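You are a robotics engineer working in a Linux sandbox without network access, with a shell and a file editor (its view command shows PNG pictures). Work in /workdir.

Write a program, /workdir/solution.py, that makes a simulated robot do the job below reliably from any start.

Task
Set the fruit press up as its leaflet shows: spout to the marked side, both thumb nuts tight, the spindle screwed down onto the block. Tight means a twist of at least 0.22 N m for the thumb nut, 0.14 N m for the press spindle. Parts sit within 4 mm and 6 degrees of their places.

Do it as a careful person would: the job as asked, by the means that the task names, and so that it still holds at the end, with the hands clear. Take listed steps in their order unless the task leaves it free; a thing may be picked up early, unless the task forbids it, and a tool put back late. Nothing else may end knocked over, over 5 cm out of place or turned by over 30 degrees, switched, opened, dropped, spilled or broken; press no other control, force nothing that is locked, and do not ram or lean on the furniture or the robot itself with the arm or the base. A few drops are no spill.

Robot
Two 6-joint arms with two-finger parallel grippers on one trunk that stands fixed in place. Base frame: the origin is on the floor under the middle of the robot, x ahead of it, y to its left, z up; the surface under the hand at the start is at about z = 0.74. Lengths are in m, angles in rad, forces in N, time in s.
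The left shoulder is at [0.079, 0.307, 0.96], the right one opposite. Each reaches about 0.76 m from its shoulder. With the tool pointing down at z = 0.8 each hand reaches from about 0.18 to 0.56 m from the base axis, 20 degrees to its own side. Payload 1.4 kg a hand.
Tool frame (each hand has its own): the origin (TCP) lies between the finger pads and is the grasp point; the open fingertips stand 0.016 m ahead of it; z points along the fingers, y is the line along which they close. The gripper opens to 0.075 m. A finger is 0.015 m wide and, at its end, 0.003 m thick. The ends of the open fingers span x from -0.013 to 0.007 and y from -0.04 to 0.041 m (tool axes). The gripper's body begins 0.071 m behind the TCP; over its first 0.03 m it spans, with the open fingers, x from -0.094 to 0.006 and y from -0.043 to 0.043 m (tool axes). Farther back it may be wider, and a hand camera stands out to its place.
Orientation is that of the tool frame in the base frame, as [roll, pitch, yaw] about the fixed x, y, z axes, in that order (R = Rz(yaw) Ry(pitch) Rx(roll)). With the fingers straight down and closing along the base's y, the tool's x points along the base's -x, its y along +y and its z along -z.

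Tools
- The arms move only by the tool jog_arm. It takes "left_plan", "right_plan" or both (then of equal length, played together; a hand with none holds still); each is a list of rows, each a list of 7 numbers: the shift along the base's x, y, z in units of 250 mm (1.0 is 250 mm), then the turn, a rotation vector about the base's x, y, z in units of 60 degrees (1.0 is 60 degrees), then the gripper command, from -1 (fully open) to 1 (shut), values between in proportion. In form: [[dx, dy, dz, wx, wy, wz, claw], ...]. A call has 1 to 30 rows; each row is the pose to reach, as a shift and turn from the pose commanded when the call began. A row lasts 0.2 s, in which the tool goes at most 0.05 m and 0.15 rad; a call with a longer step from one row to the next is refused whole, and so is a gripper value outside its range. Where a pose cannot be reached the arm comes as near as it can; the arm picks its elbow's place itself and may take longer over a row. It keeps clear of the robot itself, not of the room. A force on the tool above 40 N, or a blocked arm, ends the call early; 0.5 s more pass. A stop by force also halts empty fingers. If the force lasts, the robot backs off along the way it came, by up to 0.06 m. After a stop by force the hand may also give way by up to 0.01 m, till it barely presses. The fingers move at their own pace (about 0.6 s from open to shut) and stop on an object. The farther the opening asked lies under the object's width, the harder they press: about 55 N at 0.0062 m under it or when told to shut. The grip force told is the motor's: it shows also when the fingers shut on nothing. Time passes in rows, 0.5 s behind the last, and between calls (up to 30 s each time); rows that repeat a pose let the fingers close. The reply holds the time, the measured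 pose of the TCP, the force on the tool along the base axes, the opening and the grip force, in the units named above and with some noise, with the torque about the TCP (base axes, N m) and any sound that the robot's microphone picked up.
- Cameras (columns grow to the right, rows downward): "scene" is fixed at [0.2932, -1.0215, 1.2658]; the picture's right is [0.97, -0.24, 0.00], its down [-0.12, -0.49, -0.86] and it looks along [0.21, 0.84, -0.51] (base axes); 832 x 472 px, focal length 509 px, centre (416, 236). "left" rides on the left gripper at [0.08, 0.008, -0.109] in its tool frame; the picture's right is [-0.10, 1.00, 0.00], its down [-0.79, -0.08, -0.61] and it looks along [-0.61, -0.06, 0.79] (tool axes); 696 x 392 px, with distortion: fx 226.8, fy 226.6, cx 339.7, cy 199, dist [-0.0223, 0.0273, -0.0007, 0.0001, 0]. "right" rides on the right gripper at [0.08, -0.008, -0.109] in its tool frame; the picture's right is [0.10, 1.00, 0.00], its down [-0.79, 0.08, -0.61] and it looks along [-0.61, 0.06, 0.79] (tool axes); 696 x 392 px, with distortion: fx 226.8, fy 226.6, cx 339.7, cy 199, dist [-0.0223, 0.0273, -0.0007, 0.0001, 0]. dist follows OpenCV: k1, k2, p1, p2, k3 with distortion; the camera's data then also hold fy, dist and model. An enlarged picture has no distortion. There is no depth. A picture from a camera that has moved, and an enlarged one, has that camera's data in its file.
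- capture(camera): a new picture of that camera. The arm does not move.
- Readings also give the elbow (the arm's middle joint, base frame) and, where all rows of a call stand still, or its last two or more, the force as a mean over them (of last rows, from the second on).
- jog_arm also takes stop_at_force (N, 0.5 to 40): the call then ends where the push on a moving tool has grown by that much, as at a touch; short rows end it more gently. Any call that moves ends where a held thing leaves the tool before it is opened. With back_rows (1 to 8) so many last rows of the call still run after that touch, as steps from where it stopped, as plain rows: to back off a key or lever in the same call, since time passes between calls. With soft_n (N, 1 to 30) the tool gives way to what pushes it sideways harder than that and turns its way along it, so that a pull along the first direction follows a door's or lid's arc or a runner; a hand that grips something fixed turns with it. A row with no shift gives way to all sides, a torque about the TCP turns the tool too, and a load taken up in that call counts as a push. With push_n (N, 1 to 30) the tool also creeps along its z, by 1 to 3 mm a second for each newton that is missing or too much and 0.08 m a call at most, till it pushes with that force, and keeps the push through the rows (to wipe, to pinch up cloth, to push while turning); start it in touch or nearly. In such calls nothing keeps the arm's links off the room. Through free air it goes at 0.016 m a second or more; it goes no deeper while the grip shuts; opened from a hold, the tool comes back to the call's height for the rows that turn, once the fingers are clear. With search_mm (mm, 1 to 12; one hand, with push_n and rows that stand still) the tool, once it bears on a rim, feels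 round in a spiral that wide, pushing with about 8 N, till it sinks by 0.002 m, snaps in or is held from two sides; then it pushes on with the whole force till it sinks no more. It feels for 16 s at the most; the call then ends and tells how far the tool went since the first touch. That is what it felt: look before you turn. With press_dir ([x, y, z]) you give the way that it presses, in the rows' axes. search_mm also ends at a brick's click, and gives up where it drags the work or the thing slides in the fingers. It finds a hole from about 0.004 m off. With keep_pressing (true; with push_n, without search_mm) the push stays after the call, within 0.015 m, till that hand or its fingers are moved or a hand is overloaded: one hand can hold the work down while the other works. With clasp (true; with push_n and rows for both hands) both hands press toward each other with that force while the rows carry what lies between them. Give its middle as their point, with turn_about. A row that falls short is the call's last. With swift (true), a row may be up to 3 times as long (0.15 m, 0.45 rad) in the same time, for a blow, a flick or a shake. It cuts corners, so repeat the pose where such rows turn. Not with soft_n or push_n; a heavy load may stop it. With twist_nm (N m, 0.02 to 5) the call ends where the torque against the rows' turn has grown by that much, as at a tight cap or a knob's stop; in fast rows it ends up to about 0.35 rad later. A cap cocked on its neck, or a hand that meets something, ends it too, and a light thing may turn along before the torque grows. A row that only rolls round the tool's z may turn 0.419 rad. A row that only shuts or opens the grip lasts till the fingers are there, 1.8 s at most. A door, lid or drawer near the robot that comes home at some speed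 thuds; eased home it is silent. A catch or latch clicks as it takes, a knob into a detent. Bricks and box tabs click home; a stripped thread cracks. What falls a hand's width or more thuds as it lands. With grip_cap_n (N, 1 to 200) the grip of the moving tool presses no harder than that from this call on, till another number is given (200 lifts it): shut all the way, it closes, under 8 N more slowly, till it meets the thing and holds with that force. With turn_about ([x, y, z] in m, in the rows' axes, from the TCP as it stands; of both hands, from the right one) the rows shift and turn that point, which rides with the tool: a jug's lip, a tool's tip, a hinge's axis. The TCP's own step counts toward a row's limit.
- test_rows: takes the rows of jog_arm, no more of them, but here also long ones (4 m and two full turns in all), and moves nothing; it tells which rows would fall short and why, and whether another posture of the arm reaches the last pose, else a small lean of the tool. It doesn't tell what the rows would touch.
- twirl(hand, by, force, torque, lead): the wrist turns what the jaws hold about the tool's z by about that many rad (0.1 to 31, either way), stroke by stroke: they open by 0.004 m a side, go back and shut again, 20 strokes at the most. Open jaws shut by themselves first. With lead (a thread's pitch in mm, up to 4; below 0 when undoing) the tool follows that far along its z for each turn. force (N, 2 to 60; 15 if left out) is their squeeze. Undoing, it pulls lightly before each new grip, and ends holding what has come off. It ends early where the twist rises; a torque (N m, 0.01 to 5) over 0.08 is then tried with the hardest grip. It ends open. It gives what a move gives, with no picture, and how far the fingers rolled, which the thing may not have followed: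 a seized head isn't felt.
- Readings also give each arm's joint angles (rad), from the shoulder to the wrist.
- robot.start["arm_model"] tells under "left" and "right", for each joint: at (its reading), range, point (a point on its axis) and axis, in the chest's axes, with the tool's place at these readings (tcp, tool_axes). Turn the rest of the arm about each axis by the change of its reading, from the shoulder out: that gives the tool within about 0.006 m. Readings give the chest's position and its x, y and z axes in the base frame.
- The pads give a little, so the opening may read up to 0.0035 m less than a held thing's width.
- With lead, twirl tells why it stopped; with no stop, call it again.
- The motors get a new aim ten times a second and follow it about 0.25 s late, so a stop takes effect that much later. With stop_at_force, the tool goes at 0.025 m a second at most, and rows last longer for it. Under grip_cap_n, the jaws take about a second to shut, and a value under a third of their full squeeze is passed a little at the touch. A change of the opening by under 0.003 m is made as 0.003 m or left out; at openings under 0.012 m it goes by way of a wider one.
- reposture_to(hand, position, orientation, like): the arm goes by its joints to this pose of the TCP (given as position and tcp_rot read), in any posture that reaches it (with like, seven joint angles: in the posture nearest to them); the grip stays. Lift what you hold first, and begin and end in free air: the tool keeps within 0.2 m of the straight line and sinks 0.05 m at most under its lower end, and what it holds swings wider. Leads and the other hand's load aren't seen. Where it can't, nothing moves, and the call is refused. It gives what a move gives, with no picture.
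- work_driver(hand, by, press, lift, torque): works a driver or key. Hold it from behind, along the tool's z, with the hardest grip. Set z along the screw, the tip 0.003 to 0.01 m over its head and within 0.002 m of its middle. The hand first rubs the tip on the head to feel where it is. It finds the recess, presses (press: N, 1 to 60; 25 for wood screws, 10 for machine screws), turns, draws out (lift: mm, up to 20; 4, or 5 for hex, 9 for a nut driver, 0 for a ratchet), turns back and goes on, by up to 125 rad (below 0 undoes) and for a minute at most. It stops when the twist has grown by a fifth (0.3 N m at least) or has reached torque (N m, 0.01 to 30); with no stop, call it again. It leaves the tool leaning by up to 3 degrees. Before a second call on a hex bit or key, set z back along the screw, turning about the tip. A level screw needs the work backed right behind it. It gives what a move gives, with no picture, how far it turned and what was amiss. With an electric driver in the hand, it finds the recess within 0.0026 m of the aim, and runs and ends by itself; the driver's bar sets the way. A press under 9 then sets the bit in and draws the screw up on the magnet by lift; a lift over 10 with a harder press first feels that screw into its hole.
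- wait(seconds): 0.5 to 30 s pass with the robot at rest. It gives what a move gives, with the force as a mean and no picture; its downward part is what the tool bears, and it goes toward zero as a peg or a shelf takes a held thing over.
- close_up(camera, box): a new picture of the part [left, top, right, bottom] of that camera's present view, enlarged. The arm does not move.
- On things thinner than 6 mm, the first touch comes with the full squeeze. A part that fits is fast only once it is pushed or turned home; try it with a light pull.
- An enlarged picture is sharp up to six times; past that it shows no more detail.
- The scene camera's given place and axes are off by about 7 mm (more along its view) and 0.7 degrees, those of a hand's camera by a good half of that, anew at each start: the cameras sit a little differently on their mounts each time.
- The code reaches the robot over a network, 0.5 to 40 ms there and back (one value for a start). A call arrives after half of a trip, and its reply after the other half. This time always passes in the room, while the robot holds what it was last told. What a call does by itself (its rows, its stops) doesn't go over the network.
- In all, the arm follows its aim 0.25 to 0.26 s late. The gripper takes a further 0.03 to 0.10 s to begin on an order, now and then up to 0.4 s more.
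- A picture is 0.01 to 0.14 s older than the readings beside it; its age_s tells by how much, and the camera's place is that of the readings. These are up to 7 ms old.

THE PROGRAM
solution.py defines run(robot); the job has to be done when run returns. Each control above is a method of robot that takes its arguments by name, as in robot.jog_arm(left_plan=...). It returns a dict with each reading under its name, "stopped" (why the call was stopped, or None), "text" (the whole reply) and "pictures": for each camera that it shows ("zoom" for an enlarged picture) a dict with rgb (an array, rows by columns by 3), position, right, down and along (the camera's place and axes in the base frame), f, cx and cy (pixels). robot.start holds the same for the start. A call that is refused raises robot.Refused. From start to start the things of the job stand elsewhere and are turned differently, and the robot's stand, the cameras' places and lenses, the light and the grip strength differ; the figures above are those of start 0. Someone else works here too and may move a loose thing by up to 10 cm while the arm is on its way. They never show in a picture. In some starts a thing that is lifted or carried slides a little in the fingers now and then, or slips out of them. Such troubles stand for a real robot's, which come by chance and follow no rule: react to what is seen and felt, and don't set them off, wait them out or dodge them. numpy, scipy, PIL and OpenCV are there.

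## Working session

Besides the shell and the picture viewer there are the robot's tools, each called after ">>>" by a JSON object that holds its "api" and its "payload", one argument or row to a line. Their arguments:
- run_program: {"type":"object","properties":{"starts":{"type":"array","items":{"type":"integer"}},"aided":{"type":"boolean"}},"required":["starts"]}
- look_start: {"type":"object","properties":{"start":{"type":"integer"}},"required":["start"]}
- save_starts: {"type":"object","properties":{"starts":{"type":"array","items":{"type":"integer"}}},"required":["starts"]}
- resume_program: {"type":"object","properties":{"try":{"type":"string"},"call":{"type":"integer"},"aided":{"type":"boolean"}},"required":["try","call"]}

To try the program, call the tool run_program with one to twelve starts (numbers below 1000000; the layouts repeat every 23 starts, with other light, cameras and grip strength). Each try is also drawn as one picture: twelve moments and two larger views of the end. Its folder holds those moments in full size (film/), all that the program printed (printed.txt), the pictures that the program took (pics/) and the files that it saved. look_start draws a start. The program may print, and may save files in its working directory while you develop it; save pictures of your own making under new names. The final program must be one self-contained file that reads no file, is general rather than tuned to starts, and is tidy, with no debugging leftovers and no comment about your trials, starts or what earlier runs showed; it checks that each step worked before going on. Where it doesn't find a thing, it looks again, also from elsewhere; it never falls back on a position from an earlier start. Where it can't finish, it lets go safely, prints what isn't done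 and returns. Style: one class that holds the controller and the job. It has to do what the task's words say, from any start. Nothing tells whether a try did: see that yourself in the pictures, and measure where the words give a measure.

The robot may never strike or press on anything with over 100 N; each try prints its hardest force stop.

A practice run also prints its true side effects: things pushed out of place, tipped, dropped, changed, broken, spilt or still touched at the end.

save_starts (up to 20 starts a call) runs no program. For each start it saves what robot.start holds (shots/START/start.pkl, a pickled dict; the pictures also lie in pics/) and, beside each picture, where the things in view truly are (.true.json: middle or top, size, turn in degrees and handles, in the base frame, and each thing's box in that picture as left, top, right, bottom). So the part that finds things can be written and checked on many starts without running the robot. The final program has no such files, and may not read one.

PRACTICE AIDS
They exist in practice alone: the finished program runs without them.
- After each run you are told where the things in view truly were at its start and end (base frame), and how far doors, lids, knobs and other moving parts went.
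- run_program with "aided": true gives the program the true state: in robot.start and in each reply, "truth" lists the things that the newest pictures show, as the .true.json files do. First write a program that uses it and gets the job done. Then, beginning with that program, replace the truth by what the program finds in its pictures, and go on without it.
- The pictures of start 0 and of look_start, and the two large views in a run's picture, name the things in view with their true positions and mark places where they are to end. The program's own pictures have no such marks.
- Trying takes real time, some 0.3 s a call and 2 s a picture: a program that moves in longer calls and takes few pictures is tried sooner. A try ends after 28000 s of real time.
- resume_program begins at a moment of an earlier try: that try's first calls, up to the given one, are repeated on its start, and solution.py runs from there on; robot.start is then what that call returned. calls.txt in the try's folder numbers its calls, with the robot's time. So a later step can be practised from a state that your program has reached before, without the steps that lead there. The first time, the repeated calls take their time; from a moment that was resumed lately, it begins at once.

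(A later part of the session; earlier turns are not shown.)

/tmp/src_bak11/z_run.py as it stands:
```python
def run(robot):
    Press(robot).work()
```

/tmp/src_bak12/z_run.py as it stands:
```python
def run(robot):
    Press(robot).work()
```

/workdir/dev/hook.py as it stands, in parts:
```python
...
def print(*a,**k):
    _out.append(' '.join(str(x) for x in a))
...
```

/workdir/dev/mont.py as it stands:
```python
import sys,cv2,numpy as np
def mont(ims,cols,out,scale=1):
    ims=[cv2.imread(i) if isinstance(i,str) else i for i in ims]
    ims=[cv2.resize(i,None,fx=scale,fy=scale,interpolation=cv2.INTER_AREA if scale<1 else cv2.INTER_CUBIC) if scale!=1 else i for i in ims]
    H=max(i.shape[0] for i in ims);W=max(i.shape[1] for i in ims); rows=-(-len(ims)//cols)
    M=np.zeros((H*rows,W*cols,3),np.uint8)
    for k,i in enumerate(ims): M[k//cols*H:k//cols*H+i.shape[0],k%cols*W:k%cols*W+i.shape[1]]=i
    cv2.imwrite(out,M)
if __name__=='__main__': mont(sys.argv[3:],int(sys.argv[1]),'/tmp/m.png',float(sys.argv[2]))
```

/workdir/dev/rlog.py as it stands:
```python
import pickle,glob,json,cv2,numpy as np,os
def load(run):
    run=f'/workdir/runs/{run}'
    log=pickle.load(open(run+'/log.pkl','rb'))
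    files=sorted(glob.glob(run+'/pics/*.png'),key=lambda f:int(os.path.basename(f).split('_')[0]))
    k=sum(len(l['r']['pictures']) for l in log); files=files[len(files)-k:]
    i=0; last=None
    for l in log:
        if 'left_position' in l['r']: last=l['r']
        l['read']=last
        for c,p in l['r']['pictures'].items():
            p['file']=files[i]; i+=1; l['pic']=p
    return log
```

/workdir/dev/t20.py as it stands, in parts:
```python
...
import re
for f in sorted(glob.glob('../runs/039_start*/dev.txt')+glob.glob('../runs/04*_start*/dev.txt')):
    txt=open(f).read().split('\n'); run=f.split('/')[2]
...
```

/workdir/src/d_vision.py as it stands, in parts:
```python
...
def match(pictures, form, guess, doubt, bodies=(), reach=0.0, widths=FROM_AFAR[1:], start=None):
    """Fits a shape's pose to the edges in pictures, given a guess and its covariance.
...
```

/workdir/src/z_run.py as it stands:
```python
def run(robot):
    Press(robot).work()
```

```bash
cd /workdir/dev; grep -B1 "caught" ../runs/03[0-9]_start*/dev.txt ../runs/04*_start*/dev.txt | grep -v "^--" | grep -v 157 | sed 's/..\/runs\///; s/\/dev.txt//' | paste - - | awk '{$2="";$3=""; print}' | sed 's/[0-9]*_start[0-9]*:\[[0-9]* [0-9]*s\]//' | cut -c1-190; cat > t27.py <<'P'
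from lib import *
import re
# largest lead gained while lowering, per part
res={}
for f in sorted(glob.glob('../runs/03[789]_start*/dev.txt')+glob.glob('../runs/04*_start*/dev.txt')):
    run=f.split('/')[2]; txt=open(f).read().split('\n'); L={l['n']:l for l in load(run)}
    seq=[]
    for line in txt+['']:
        m=re.match(r'\[(\d+) .*\] miss (\w+)(?: \d)? \[(.*?)\]',line)
        if m and L[int(m[1])]['name']=='jog_arm' and (not seq or int(m[1])==seq[-1][0]+1): seq.append((int(m[1]),m[2],-float(m[3].split(',')[2])))
        else:
            if len(seq)>2:
                lead=0; out=[]
                for n,nm,hh in seq:
                    l=L[n]; h='left' if 'left_plan' in l['args'] else 'right'; prev=[L[k] for k in range(n-1,n-30,-1) if L[k]['name']=='jog_arm'][0]
                    lead+=(l['r'][h+'_position'][2]-prev['r'][h+'_position'][2])*1000-l['args'][h+'_plan'][-1][2]*250
                    if hh>4: out.append(lead)
                if out: res.setdefault(nm,[]).append((round(max(out)),run[4:]))
            seq=[]
for k,v in res.items(): v.sort(); print(k,len(v),np.percentile([x[0] for x in v],[50,75,90]),v[-7:])
P
python t27.py
```

```text
030_start77-[416   block [-3.4, -1.0, -12.8, -0.4, 1.0, -0.1] F [-1.9, -0.9, 4.8] vs true [-0.1, 1.0, -0.2, 1.5, 0.1, -149.6]  caught 0.0128 0.0162
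030_start78-[438   block [-3.2, -0.8, -13.1, -0.4, 1.0, 0.1] F [-2.1, -1.1, 6.8] vs true [0.3, 0.6, 1.1, 1.5, 0.2, -154.6]  caught 0.0131 0.0145
030_start84-[379   block [-2.4, 2.8, -12.9, 0.9, 1.1, 0.1] F [-1.7, 0.4, 2.7] vs true [-0.6, -1.3, -1.1, -1.7, 0.4, 124.7]  caught 0.0129 0.0104
030_start84-[386   block [-3.6, 2.2, -11.4, 1.2, 1.3, -0.0] F [-2.4, 1.4, 4.9] vs true [-0.4, -1.8, -1.6, -2.1, 0.6, 123.8]  caught 0.0114 0.019
030_start85-[170   pan [-1.4, 0.6, -5.0, 0.3, 0.4, -0.0] F [-1.1, 1.5, 1.0] vs true [0.4, 0.4, -1.0, -0.3, -0.4, 0.0]  caught 0.005 0.0137
037_start69-[397   block [-1.6, 0.4, -11.8, 0.3, 0.5, -0.1] F [-6.8, 7.3, 2.4] vs true [0.6, 0.2, -1.2, -0.7, -0.1, 102.8]  caught 0.0118 0.0162
037_start84-[143   pan [-0.6, 0.9, -11.2, 0.2, 0.3, -0.1] F [0.0, 0.5, -1.0] vs true [-0.4, 0.1, -0.8, -0.2, -0.3, 0.1]  caught 0.0112 0.0102
037_start84-[437   block [-1.7, 2.0, -12.8, 0.5, 0.7, -0.0] F [-1.1, 0.9, 3.2] vs true [0.0, -0.9, -1.2, -1.0, 0.2, 124.8]  caught 0.0128 0.0134
038_start102-[661   beam [3.1, 2.8, -30.2, 0.3, -0.0, -0.1] F [-2.8, 0.6, 1.2] vs true [0.9, -0.8, -0.8, -0.3, 0.0, 0.1]  caught 0.0302 0.0112
038_start105-[412   block [-3.6, 3.5, -14.1, 0.9, 1.2, -0.1] F [1.5, -2.9, 3.8] vs true [0.6, -0.9, 0.1, -0.2, -1.6, -54.2]  caught 0.0141 0.0116
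038_start105-[421   block [-5.1, 2.6, -11.6, 1.2, 1.3, 0.1] F [-1.1, 1.0, 2.4] vs true [1.0, -1.0, -0.4, -0.5, -1.7, -55.4]  caught 0.0116 0.014
038_start119-[308   plate [-1.0, 2.1, -19.4, 0.6, 0.7, 0.1] F [0.2, 0.4, 2.6] vs true [-0.5, -0.6, -1.6, 0.1, -1.0, -91.6]  caught 0.0194 0.0134
038_start63-[500   beam [-0.5, -0.8, -31.1, -0.3, 0.9, 0.0] F [4.3, -0.2, 0.3] vs true [-1.5, 0.8, 0.1, 0.3, -0.9, -0.0]  caught 0.0311 0.0167
038_start87-[398   block [-0.9, 3.5, -12.1, 0.6, 0.7, -0.0] F [-5.2, 5.0, 3.4] vs true [-2.4, -2.1, -1.9, -0.8, -0.5, 27.8]  caught 0.0121 0.0175
038_start88-[378   block [-2.2, 1.2, -12.8, 0.6, 0.8, 0.1] F [-0.7, 1.0, 2.5] vs true [-0.4, -0.3, -0.2, -1.2, 0.4, 146.7] 038_start88-[527 589s] miss beam [-1.0, 0.3, -30.3, -0.6, 0.8, -0.1
038_start88:[527   0.0303 0.0153 038_start88-[538 602s] miss beam [-0.1, -2.4, -30.7, -0.7, -0.3, -0.2] F [4.2, 1.4, 0.4] vs true [-1.9, 0.4, 0.7, 0.7, 0.3, 0.2]
038_start88:[538   0.0307 0.0142 038_start95-[442 503s] miss block [-2.2, 2.7, -12.3, 0.4, 1.0, 0.2] F [-1.6, 0.3, 4.6] vs true [-0.1, -2.0, -0.7, 0.6, -1.0, -103.7]
038_start95:[442   0.0123 0.0184 038_start95-[451 512s] miss block [-1.8, -0.1, -14.2, 0.2, 0.3, -0.0] F [-1.9, 0.7, 1.5] vs true [-0.5, -2.2, -0.8, 0.1, -0.4, -104.5]
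038_start95:[451   0.0142 0.0101 038_start98-[981 1306s] miss spindle [-0.8, -0.1, -32.4, 0.3, 0.3, -0.1] F [0.2, -0.3, -0.6] vs true [2.1, -0.9, 0.3, -0.8, -1.2, -0.2]
038_start98:[981   0.0324 0.0101 039_start128-[357 393s] miss block [-2.5, 2.3, -12.8, 0.7, 0.8, -0.1] F [0.0, -0.9, 3.6] vs true [0.7, 0.1, -0.2, -0.3, -1.1, -55.1]
039_start128:[357   0.0128 0.0125 039_start95-[504 578s] miss block [-3.1, 1.9, -13.2, 0.4, 1.1, -0.1] F [-2.3, 1.1, 4.7] vs true [-0.1, -1.2, -0.8, 0.7, -1.2, -102.9]
039_start95:[504   0.0132 0.0186 039_start95-[511 586s] miss block [-1.8, 0.6, -14.8, 0.6, 0.5, -0.0] F [2.3, -1.0, 1.0] vs true [-0.5, -1.9, 0.8, 0.1, -0.9, -103.0]
039_start95:[511   0.0148 0.01 040_start138-[415 465s] miss block [-0.9, 1.5, -15.1, 0.3, 0.3, -0.1] F [1.7, -2.3, 0.2] vs true [0.9, 0.5, -0.9, -0.5, 0.0, 102.9]
040_start138:[415   0.0151 0.011 040_start138-[423 474s] miss block [-3.0, 0.4, -11.6, 0.5, 0.7, -0.2] F [-2.1, 3.7, 3.1] vs true [2.1, 1.5, -1.4, -0.9, -0.1, 104.0]
040_start138:[423   0.0116 0.0189 040_start141-[538 580s] miss beam [1.2, -0.6, -26.7, -0.9, 0.5, -0.1] F [3.6, 0.4, 1.9] vs true [-3.2, -0.4, -3.3, 0.9, -0.5, 1.1]
040_start141:[538   0.0267 0.0165 040_start141-[543 586s] miss beam [-0.7, -0.8, -27.3, 0.2, -0.0, 0.1] F [-0.4, -2.0, 0.5] vs true [-1.3, -0.2, -3.7, -0.2, 0.0, 0.9]
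040_start141:[543   0.0273 0.0227 040_start149-[912 1221s] miss spindle [-1.5, -1.9, -26.7, -1.9, 1.3, 0.2] F [-3.3, -2.1, 4.6] vs true [3.3, 5.6, -2.4, 1.7, -3.3, 1.0]
040_start149:[912   0.0267 0.0143 040_start149-[921 1230s] miss spindle [-0.0, 0.3, -28.0, -1.1, 0.7, 0.0] F [-0.4, -0.5, 2.0] vs true [1.9, 3.5, -2.0, 1.0, -1.7, 1.2]
040_start149:[921   0.028 0.0131 040_start149-[932 1241s] miss spindle [-4.4, -2.4, -27.4, -1.8, 1.5, 0.0] F [0.6, 0.4, 2.5] vs true [3.1, 4.1, -2.6, 1.6, -3.5, 1.2]
040_start149:[932   0.0274 0.0207 040_start152-[377 413s] miss block [-3.3, 2.0, -12.5, 0.8, 1.0, -0.2] F [-2.2, 1.6, 3.6] vs true [1.6, 0.8, -1.5, 1.2, -1.4, -161.0]
040_start152:[377   0.0125 0.0131
pan 50 [4.  6.  8.1] [(7, 'start60'), (8, 'start147'), (9, 'start150'), (9, 'start57'), (10, 'start84'), (11, 'start63'), (11, 'start84')]
basket 48 [4. 6. 8.] [(7, 'start155'), (8, 'start152'), (8, 'start69'), (8, 'start92'), (9, 'start95'), (10, 'start99'), (12, 'start93')]
plate 49 [6. 7. 9.] [(9, 'start119'), (9, 'start141'), (9, 'start63'), (10, 'start139'), (12, 'start147'), (12, 'start93'), (13, 'start119')]
block 62 [ 6.  10.  15.9] [(16, 'start69'), (16, 'start88'), (18, 'start87'), (18, 'start95'), (19, 'start138'), (19, 'start95'), (22, 'start105')]
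beam 63 [ 5.   9.5 19.4] [(20, 'start157'), (21, 'start157'), (23, 'start157'), (23, 'start157'), (25, 'start157'), (36, 'start157'), (38, 'start157')]
nut 90 [2.  4.  5.1] [(6, 'start146'), (6, 'start152'), (6, 'start94'), (7, 'start139'), (7, 'start63'), (7, 'start88'), (9, 'start86')]
spindle 48 [ 4.    6.25 10.3 ] [(8, 'start140'), (10, 'start63'), (11, 'start70'), (13, 'start149'), (13, 'start98'), (14, 'start149'), (25, 'start149')]
```

```bash
cd /workdir; wc -l src/*; cat dev/build.sh; cat src/i_move*
```

```text
   219 src/a_geometry.py
    88 src/b_parts.py
   149 src/c_arm.py
   237 src/d_vision.py
   117 src/e_grips.py
   220 src/f_hands.py
   174 src/g_sight.py
   173 src/h_find.py
   408 src/i_move.py
   109 src/k_screw.py
    36 src/m_job.py
     2 src/z_run.py
  1932 total
#!/bin/bash
# build.sh [experiment]
cd /workdir; python - "$@" <<'P'
import glob,sys,os
out=''
for f in sorted(glob.glob('src/*.py')):
    s=open(f).read().rstrip('\n')+'\n'
    if len(sys.argv)>1 and f.endswith('z_run.py'): continue
    out+=('' if not out else '\n' if s.startswith('    ') else '\n\n')+s
if len(sys.argv)==1:
    import re
    out=re.sub(r'\n    def note\(self, \*items\):\n        pass\n','',out); out=re.sub(r'(?m)^ +self\.note\(.*\n','',out)
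if len(sys.argv)>1:
    out+=open('dev/hook.py').read()
    out+='SNAP=%r\n'%(open(os.environ['SNAP'],'rb').read() if os.environ.get('SNAP') else None)
    for a in sys.argv[1:]: out+=open(f'dev/{a}.py').read()
open('solution.py','w').write(out); compile(out,'s','exec'); print(out.count('\n'),'lines')
P
    # Planning the moves of parts.

    def stance_costs(self, hand, part, poses, rise):
        """What it costs to stand at each grip of a part in each pose, to back off and to rise from there."""
        tools = poses[:, None] @ part["grips"]
        stages = np.array([tools, tools @ shift(z=-RUN_UP / 2), tools @ shift(z=-RUN_UP), shift(z=rise) @ tools])
        joints = self.joints_for(hand, stages)
        free = slack(joints).min(0)
        level = abs(tools[..., 2, 1]) < part["roll"]
        costs = np.where((free > 0.03 * part["spare"]) & level, 0.15 / (abs(free) + 0.05), np.inf)
        index = np.nonzero(np.isfinite(costs))
        if len(index[0]):
            bodies = self.arm(hand, joints[(slice(None), *index)], part["gape"])[BARE_ARM]
            rooms = clearance(bodies, self.things(part["name"]), TABLE_Z - 0.003)
            room = np.minimum(rooms.min(0), rooms[2] - 0.006)
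            costs[index] += np.where(room > 0.0025 * part["spare"], 0.005 / (abs(room) + 1e-9), np.inf)
            costs[index] += 0.3 * (1 + tools[index][:, 2, 2])
        return costs + part["penalties"] / 2

    def seat_costs(self, hand, part, seats):
        """The stance costs at a seat, for grips that also leave a straight way between it and free air."""
        part = dict(part, spare=min(part["spare"], 0.7))
        costs = self.stance_costs(hand, part, seats, part["depth"] + HOVER)
        costs[:, part["penalties"] >= ROUGH] = np.inf
        index = np.nonzero(np.isfinite(costs))
        if len(index[0]):
            offsets = EXITS @ self.bench[:3, :3].T + [0, 0, part["depth"] + HOVER]
            poses = rigid(np.eye(3), offsets)[:, :, None] @ seats[index[0]]
            joints = self.joints_for(hand, poses @ part["grips"][index[1]])
            bodies = self.arm(hand, joints, part["gape"])[BARE_ARM] + [(SHAPES[part["name"]], poses)]
            rooms = np.where(slack(joints) > 0.03 * part["spare"], clearance(bodies, self.things(part["name"])), 0)
            room = np.where(rooms > MARGIN, np.minimum.accumulate(rooms, axis=1), 0).max((0, 1))
            costs[index] += np.where(room > 0.006 * part["spare"], 0.004 / (abs(room) + 1e-9), np.inf)
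            costs[index] += np.clip(40 * (STIFF_ELBOW - joints[0, 0, :, 2]), 0, 2.5)
        return costs

    def seat_of(self, name):
        """Where a part belongs: on the frame's axes, drawn halfway to the middle of the part that it sits on."""
        part, frame = PARTS[name], self.places["frame"]
        below = (inv(frame) @ self.places[part["on"]])[:2, 3]
        return frame @ shift(*(below if name == "spindle" else below / 2)) @ part["at"]

    def free_spots(self, name, rest, count):
        """Those of so many random spots on the table where a part could be put down to rest in this pose."""
        x, y, spin = self.random.uniform((-0.42, -0.24, -PI), (0.42, 0.12, PI), (count, 3)).T
        spots = self.bench @ shift(x, y) @ turn("z", spin) @ rest
        above = np.array([spots, shift(z=0.08) @ spots])
        return spots[clearance([(SHAPES[name], above)], self.things(name), 0).min(0) > 0.03]

    def in_hand(self, hand):
        """How the held part is handled: by the one grip that it has, with less to spare."""
        name, pose = self.held[hand]
        return dict(PARTS[name], grips=inv(pose)[None], penalties=np.zeros(1), spare=0.2)

    def choose_grip(self, name, spare):
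        """The hand and tool pose to take a part with: for its seat if that is easy, else for a stop on the table."""
        part, options = PARTS[name], []
        starts, seats = self.places[name] @ part["turns"], self.seat_of(name) @ part["seatings"]
        puts = {hand: self.seat_costs(hand, part, seats).min(0) for hand in SIDE}
        detour = DETOUR + np.clip(np.min(list(puts.values())) - 1, 0, 2 * DETOUR)
        for hand in SIDE:
            totals = self.stance_costs(hand, dict(part, spare=spare), starts, LIFT) + np.minimum(puts[hand], detour)
            first, grip = np.unravel_index(np.argmin(totals), totals.shape)
            options.append((totals[first, grip], hand, starts[first] @ part["grips"][grip]))
        cost, hand, tool = min(options, key=lambda option: option[0])
        self.note("plan", name, (cost, hand, tool, tool, True))
        return (hand, tool) if np.isfinite(cost) else None

    def choose_tow(self):
        """The hand and tool pose to hook the beam with, the pull, and where that will swing the beam to."""
        part, options = dict(PARTS["beam"], spare=TOWING["spare"]), []
        for hand, length in product(SIDE, (0.045, 0.06, 0.075, 0.09)):
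            beam = max(self.places["beam"] @ EITHER_WAY, key=lambda way: (way - shoulder(hand))[:3, 3] @ way[:3, 1])
            pulls = rigid(np.eye(3), np.outer([0, -length / 2, -length], beam[:3, 1]))
            stances = self.stance_costs(hand, TOWING, pulls @ beam, RUN_UP).max(0)
            for x in HOOK_SPOTS:
                costs = np.where(abs(TOWING["grips"][:, 0, 3] - x) < 0.009, stances, np.inf)
                pivot, drawn = shift(0.6 * x - 0.12 * np.sign(x)), length - np.array([length / 2, 0.005, 0.015])
                swept = beam @ pivot @ turn("z", drawn / (pivot[0, 3] - x)) @ inv(pivot)
                room = clearance([(SHAPES["beam"], swept)], self.things("beam"), 0).min()
                if np.isfinite(costs.min()) and room > 0:
                    takes = [self.stance_costs(side, part, swept[-1] @ EITHER_WAY, LIFT).min() for side in SIDE]
                    far = norm((swept[-1] - shoulder(hand))[:2, 3])
                    cost = costs.min() + min(*takes, 6) + 30 * far - 200 * min(room, 0.015)
                    options.append((cost, hand, beam @ TOWING["grips"][np.argmin(costs)], pulls[-1], swept[-1]))
        self.note("tows", len(options), min((o[:2] for o in options), default=None))
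        return min(options, key=lambda option: option[0])[1:] if options else None

    def choose_stop(self, hand):
        """The cost and the pose of the best stop on the table for a new grip. Every other trial is near the best."""
        hold = self.in_hand(hand)
        name, part, regrips = hold["name"], PARTS[hold["name"]], []
        on_side = name == "block" and hold["grips"][0, 2, 2] > -0.3
        spots = self.free_spots(name, RESTING[name][int(on_side)], 5000)
        for side in SIDE:
            puts = np.minimum(self.seat_costs(side, part, self.seat_of(name) @ part["seatings"]).min(0), 3 * DETOUR)
            good = np.argsort(puts)[:60]
            regrips.append((side, dict(part, grips=part["grips"][good], penalties=part["penalties"][good]), puts[good]))
        cost, stop, centre = np.inf, None, None
        for trial in range(min(len(spots), 600)):
            if trial > 160 and cost < DETOUR + 2:
                break
            near = trial % 2 and trial > 60 and stop is not None
            index = np.argmin(norm(gap(centre, spots) * [1, 1, 0, 0, 0, 0.1], axis=1)) if near else 0
            spot, spots = spots[index], np.delete(spots, index, 0)
            ways = spot @ part["turns"]
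            drops = self.stance_costs(hand, hold, ways, LIFT)[:, 0] + 1
            if drops.min() + 1 < cost:
                again = min((self.stance_costs(side, some, ways, LIFT) + puts).min() for side, some, puts in regrips)
                if drops.min() + again < cost:
                    cost, stop, centre = drops.min() + again, ways[np.argmin(drops)], spot
        return cost, stop

    def choose_end(self, hand):
        """Where the held part goes next, and whether that is its seat or a stop on the table."""
        hold = self.in_hand(hand)
        seats = self.seat_of(hold["name"]) @ (FINE_WAYS if len(hold["seatings"]) > 2 else hold["seatings"])
        costs = self.seat_costs(hand, hold, seats)[:, 0]
        options = [(costs.min(), seats[np.argmin(costs)], True)]
        if costs.min() > DETOUR + 1:
            options.append((*self.choose_stop(hand), False))
        cost, end, final = min(options, key=lambda option: option[0])
        if np.isinf(cost):
            raise InterruptedError(f"there is no place for the {hold['name']}")
        self.note("plan", hold["name"], (cost, hand, end @ hold["grips"][0], end, final))
        return end, final

    # Moving parts.

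    def holder(self, name):
        return next((hand for hand, load in self.held.items() if load and load[0] == name), None)

    def close_in(self, part, hand, goal):
        """Brings open jaws round a part, following the part if it stands a little off. Gives the tool's pose."""
        name = part["name"]
        self.park(OTHER[hand])
        self.worker, self.gape[hand] = hand, part["gape"]
        if not self.travel(hand, self.joints_for(hand, goal @ shift(z=-RUN_UP))):
            raise InterruptedError(f"no way to the {name}")
        for back in (0.025, 0):
            before = self.places[name]
            found = self.look(hand, name)
            spin = 0 if len(part["turns"]) > 2 else gap(before, self.places[name])[5]
            if not found or abs(spin) > 0.25:
                raise InterruptedError(f"the {name} is not where it was")
            goal = shift(*self.places[name][:3, 3]) @ turn("z", spin) @ shift(*-before[:3, 3]) @ goal
            self.glide(hand, goal @ shift(z=-back), 0.3)
        self.settle(hand, goal)
        return goal

    def tow(self, hand, goal, pull, end):
        """Hooks the shut fingers behind the beam and draws it nearer. It and its neighbours are to be found anew."""
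        goal = self.close_in(TOWING, hand, goal)
        self.note("towing", self.tool(hand)[:3, 3])
        for step in blend(goal, pull @ goal, 7)[1:]:
            self.glide(hand, step, 0.2)
        self.note("towed", self.tool(hand)[:3, 3], self.reading[hand + "_contact_force"], end[:3, 3], np.degrees(yaw_of(end)))
        self.places["beam"] = end
        self.play(hand, self.paced(hand, self.joints(hand) - np.outer([0, 0.2], np.eye(6)[1]), 0.3))
        self.jaws(hand, FULL_GAPE)
        self.park(hand)
        for name in ("beam", "rest", *THREADS):
            if name in self.places and clearance([(SHAPES[name], self.places[name])], [(SHAPES["beam"], end)], 0) < 0.02:
                self.lost[name] = self.places.pop(name)

    def take(self, name):
        """Grips a part and lifts it. A beam that lies too far for that is towed nearer instead."""
        part, choice = PARTS[name], self.choose_grip(name, TOWING["spare"] if name == "beam" else 1.0)
        towing = self.choose_tow() if name == "beam" and not choice else None
        if towing:
            return self.tow(*towing)
        choice = choice or self.choose_grip(name, 0.6)
        if not choice:
            raise RuntimeError(f"no hand can reach the {name}")
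        hand = choice[0]
        goal = self.close_in(part, *choice)
        width = self.jaws(hand, 0, grip_cap_n=200)
        self.note("took", hand, name, width)
        if not part["widths"].min() / 4 < width < part["widths"].max() + 0.008:
            raise InterruptedError(f"the fingers missed the {name}")
        self.pickup = goal, self.places.pop(name)
        gripped = squeezed(name, inv(self.tool(hand)) @ self.pickup[1])
        self.held[hand], self.aims[hand] = (name, gripped), self.read_pose(hand)
        self.glide(hand, shift(z=LIFT) @ goal, 0.25)
        self.settle(hand, shift(z=LIFT) @ goal, 0.003)
        seen = self.spot_load(hand)
        if seen is not None:
            self.held[hand] = (name, inv(self.tool(hand)) @ seen)
            if (apply(self.held[hand][1] @ inv(gripped), PINCH) - PINCH)[0, 2] > 0.0045:
                self.put_back(hand)
                raise InterruptedError(f"the {name} slid toward the fingertips")

    def spot_load(self, hand):
        """Where the held part is seen to be, or None. The second look allows for its having slid and drooped."""
        name, pose = self.held[hand]
        tool, bodies = self.tool(hand), self.screens(hand, name)
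        for slop, slid in ((1, 0), (2.5, 0.007)):
            guess = tool @ shift(z=slid) @ pose
            doubt = carried(slop ** 2 * spread(0.002, 0.002, 0.04, 0.04), guess[:3, 3] - apply(tool, PINCH)[0])
            picture = self.close_look(hand, name, guess)
            seen, _, score = seek(picture, SHAPES[name], guess, doubt, bodies, 0.008 * slop, int(4 * slop ** 2))
            self.note("hold", hand, name, guess, seen, score)
            if convincing(name, score):
                return seen
        return None

    def check_hold(self, hand):
        """Looks how a part lies in the fingers. Tells whether it was made out there."""
        seen = self.spot_load(hand)
        if seen is not None:
            self.held_at(hand, seen)
        return seen is not None

    def held_at(self, hand, seen):
        """Takes over where the held part is seen to be. One that has shifted much needs a new plan."""
        name, pose = self.held[hand]
        moved = gap(self.tool(hand) @ pose, seen)
        self.held[hand] = (name, inv(self.tool(hand)) @ seen)
        if norm(moved[:3]) > 0.015 or norm(moved[3:]) > 0.3:
            raise InterruptedError(f"the {name} has shifted in the fingers")

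    def tool_for(self, hand, pose):
        """The tool pose that brings the held part to a pose."""
        return pose @ inv(self.held[hand][1])

    def let_go(self, hand):
        name, pose = self.held[hand]
        self.relax(hand)
        tool = self.tool(hand)
        self.places[name], self.held[hand] = tool @ pose, None
        self.jaws(hand, PARTS[name]["gape"])
        self.glide(hand, tool @ shift(z=-RUN_UP), 0.3)

    def put_down(self, hand, spot):
        name = self.held[hand][0]
        if not self.travel(hand, self.joints_for(hand, self.tool_for(hand, shift(z=LIFT) @ spot))):
            raise InterruptedError(f"no way to put the {name} down")
        self.check_hold(hand)
        self.glide(hand, self.tool_for(hand, shift(z=0.01) @ spot), 0.2)
        self.glide(hand, self.tool_for(hand, shift(z=-0.003) @ spot), 0.15)
        self.let_go(hand)
        self.places[name] = spot
        if not self.look(hand, name):
            raise InterruptedError(f"the {name} is not where it was put")

    def put_back(self, hand):
        """Lets a part go where it was taken, however it hangs in the fingers by now."""
        name, (tool, place) = self.held[hand][0], self.pickup
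        if not self.travel(hand, self.joints_for(hand, shift(z=LIFT) @ tool)):
            raise InterruptedError(f"no way to put the {name} back")
        self.glide(hand, shift(z=0.003) @ tool, 0.15)
        self.let_go(hand)
        self.places[name] = place

    def watchers(self, hand, name, pose, eyes, beside=()):
        """Yields the working hand, and the other one both where it last looked from and at a new side."""
        watcher = OTHER[hand]
        yield from [hand, watcher] if eyes else [hand]
        if self.view(watcher, name, pose, [self.camera(hand)[:3, 3]] + eyes[-1:], beside, with_frame=True):
            eyes.append(self.camera(watcher)[:3, 3])
            yield watcher

    def line_up(self, hand, goal, eyes, beside):
        """Brings the held part to a pose at the frame, under the eyes of both cameras."""
        name = self.held[hand][0]
        for _ in range(4):
            first = not eyes
            seen = self.gauge(name, self.tool(hand) @ self.held[hand][1], self.watchers(hand, name, goal, eyes, beside),
                              spread(0.003, 0.003, 0.04, 0.04))
            if seen is None:
                raise InterruptedError(f"the {name} can't be made out in the hand")
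            self.held_at(hand, seen)
            miss = gap(seen, goal)
            self.note("miss", name, miss)
            if norm(miss[:2]) > 0.001 or abs(miss[2]) > 0.003 or norm(miss[3:]) > 0.02:
                self.settle(hand, self.tool_for(hand, goal), 0.0005)
            if norm(miss[:2]) < 0.002 and abs(miss[2]) < 0.005 and not first:
                return

    def lower(self, hand, seat, start):
        """Lowers the held part into its seat, and tries round about if it catches. Tells whether it sank."""
        def height():
            return (inv(seat) @ self.tool(hand) @ self.held[hand][1])[2, 3]

        def lead():
            return self.read_pose(hand)[2, 3] - self.aims[hand][2, 3]

        free, down = lead(), -0.003 if self.held[hand][0] in THREADS else 0.0012
        for attempt, radius in enumerate([0, *np.linspace(0.0018, 0.003, 7)]):
            aim = seat @ shift(radius * np.cos(2.4 * attempt), radius * np.sin(2.4 * attempt))
            if attempt:
                start = height() + 0.003
                self.relax(hand)
                self.settle(hand, self.tool_for(hand, shift(z=start) @ aim), 0.001)
            levels = np.r_[start - 0.003, start - 0.006, np.arange(start - 0.009, 0, -0.007), -0.001, -0.003, -0.003]
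            for level in levels:
                self.glide(hand, self.tool_for(hand, shift(z=max(level, -0.003)) @ aim), 0.15)
                self.note("miss", self.held[hand][0], gap(self.tool(hand) @ self.held[hand][1], seat))
                if height() < down or lead() > free + 0.01 and height() > level + 0.0035:
                    break
            if height() < 0.0035:
                return True
            self.note("caught", height(), lead() - free)
        return False

    def insert(self, hand, seat):
        """Lines the held part up over its seat, lowers it in, lets go and checks where it sits."""
        name = self.held[hand][0]
        depth, eyes = PARTS[name]["depth"], []
        above, below = self.joints_for(hand, self.tool_for(hand, shift(z=[depth + HOVER, 0]) @ seat))
        path = self.arm(hand, above)[BARE_ARM] + self.arm(hand, below)[BARE_ARM]
        if not self.travel(hand, above):
            raise InterruptedError(f"no way to the seat of the {name}")
        self.check_hold(hand)
        self.line_up(hand, shift(z=depth + 0.004) @ seat, eyes, path)
        if not self.lower(hand, seat, depth + 0.004):
            self.relax(hand)
            self.settle(hand, self.tool_for(hand, shift(z=depth + HOVER) @ seat), 0.002)
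            raise InterruptedError(f"the {name} doesn't go in")
        if name not in ("beam", "spindle"):
            self.line_up(hand, seat if name in THREADS else shift(z=0.001) @ seat, eyes, path)
        self.note("miss", name, gap(self.tool(hand) @ self.held[hand][1], seat))
        self.let_go(hand)
        hands = self.watchers(hand, name, seat, eyes)
        seen = self.gauge(name, self.places[name], hands, spread(0.003, 0.003, 0.03, 0.04))
        self.note("seated", name, seen, seat)
        if seen is None:
            raise InterruptedError(f"the {name} is not in its seat")
        self.places[name] = seen

    def seated(self, name):
        """Whether a part was seen in its seat. A thread centres its part by itself, so there the eye may be laxer."""
        if name not in self.places:
            return False
        pose = inv(self.places["frame"] @ PARTS[name]["at"]) @ self.places[name]
        ways = len(PARTS[name]["seatings"])
        askew = abs(wrap(yaw_of(pose), 2 * PI / ways)) if ways < 3 else 0
        play = 0.008 if name in THREADS else 0.0032
        return norm(pose[:2, 3]) < play and pose[2, 3] < 0.005 and max(lean_of(pose), askew) < 0.075

    def square(self, name):
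        """Takes a seated part to be level and at its seat's height, which is surer than any picture."""
        pose = self.places[name]
        self.places[name] = shift(*pose[:2, 3], self.seat_of(name)[2, 3]) @ turn("z", yaw_of(pose))

    def back_off(self, hand):
        """Opens an empty hand and draws it back from whatever it is at."""
        self.relax(hand)
        self.jaws(hand, min(max(self.gape[hand], self.reading[hand + "_grip_width"] + 0.02), FULL_GAPE))
        ways = shift(z=0.01) @ self.tool(hand) @ shift(z=-np.linspace(0.01, RUN_UP, 5))
        ways = ways[slack(self.joints_for(hand, ways)) > 0.04]
        if len(ways):
            self.glide(hand, ways[-1], 0.3)

    def set_aside(self, hand):
        """Puts a held part on a free spot of the table, or else back."""
        hold = self.in_hand(hand)
        spots = np.vstack([self.free_spots(hold["name"], rest, 300) for rest in RESTING[hold["name"]]])
        ways = np.vstack(spots[:, None] @ hold["turns"])
        costs = self.stance_costs(hand, hold, ways, LIFT)
        self.put_down(hand, ways[np.argmin(costs)]) if np.isfinite(costs.min()) else self.put_back(hand)

    def recover(self, name, mishaps):
        """Gets the hands free after a mishap and finds the part again, unless it is still well held."""
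        hand = self.holder(name)
        if hand:
            self.relax(hand)
            if not self.check_hold(hand) and self.reading[hand + "_grip_width"] < 0.0015:
                return self.lose(hand)
            if mishaps % 3 == 0:
                self.set_aside(hand)
            return
        if self.worker:
            self.back_off(self.worker)
        seat = self.seat_of(name)
        if name in self.lost and name not in self.places and norm((self.lost[name] - seat)[:2, 3]) < 0.015:
            self.places[name] = shift(*seat[:3, 3]) @ turn("z", yaw_of(self.lost[name]))
        if name in self.places and not self.inspect(name) and norm((self.lost[name] - seat)[:2, 3]) < 0.015:
            self.places[name] = self.lost[name]
            self.inspect(name, 0.15)

    def install(self, name):
        """Brings a part to its seat, by way of the table where the first grip doesn't suit, and tightens it."""
        mishaps = recovered = 0
        for _ in range(40):
            try:
                if recovered < mishaps:
                    recovered = mishaps
                    self.recover(name, mishaps)
                if not self.holder(name) and name not in self.places:
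                    self.worker = None
                    self.find(*(each for each in LOOKS if each == name or each in self.lost))
                    if name not in self.places:
                        raise RuntimeError(f"the {name} is not to be found")
                if self.seated(name):
                    return self.screw(name) if name in THREADS else self.square(name)
                hand = self.holder(name)
                if hand:
                    end, final = self.choose_end(hand)
                    self.insert(hand, end) if final else self.put_down(hand, end)
                else:
                    self.take(name)
            except InterruptedError as mishap:
                print(f"Trying again: {mishap}")
                mishaps += 1
                if mishaps > 12:
                    break
        raise RuntimeError(f"the {name} didn't get to its place")
```

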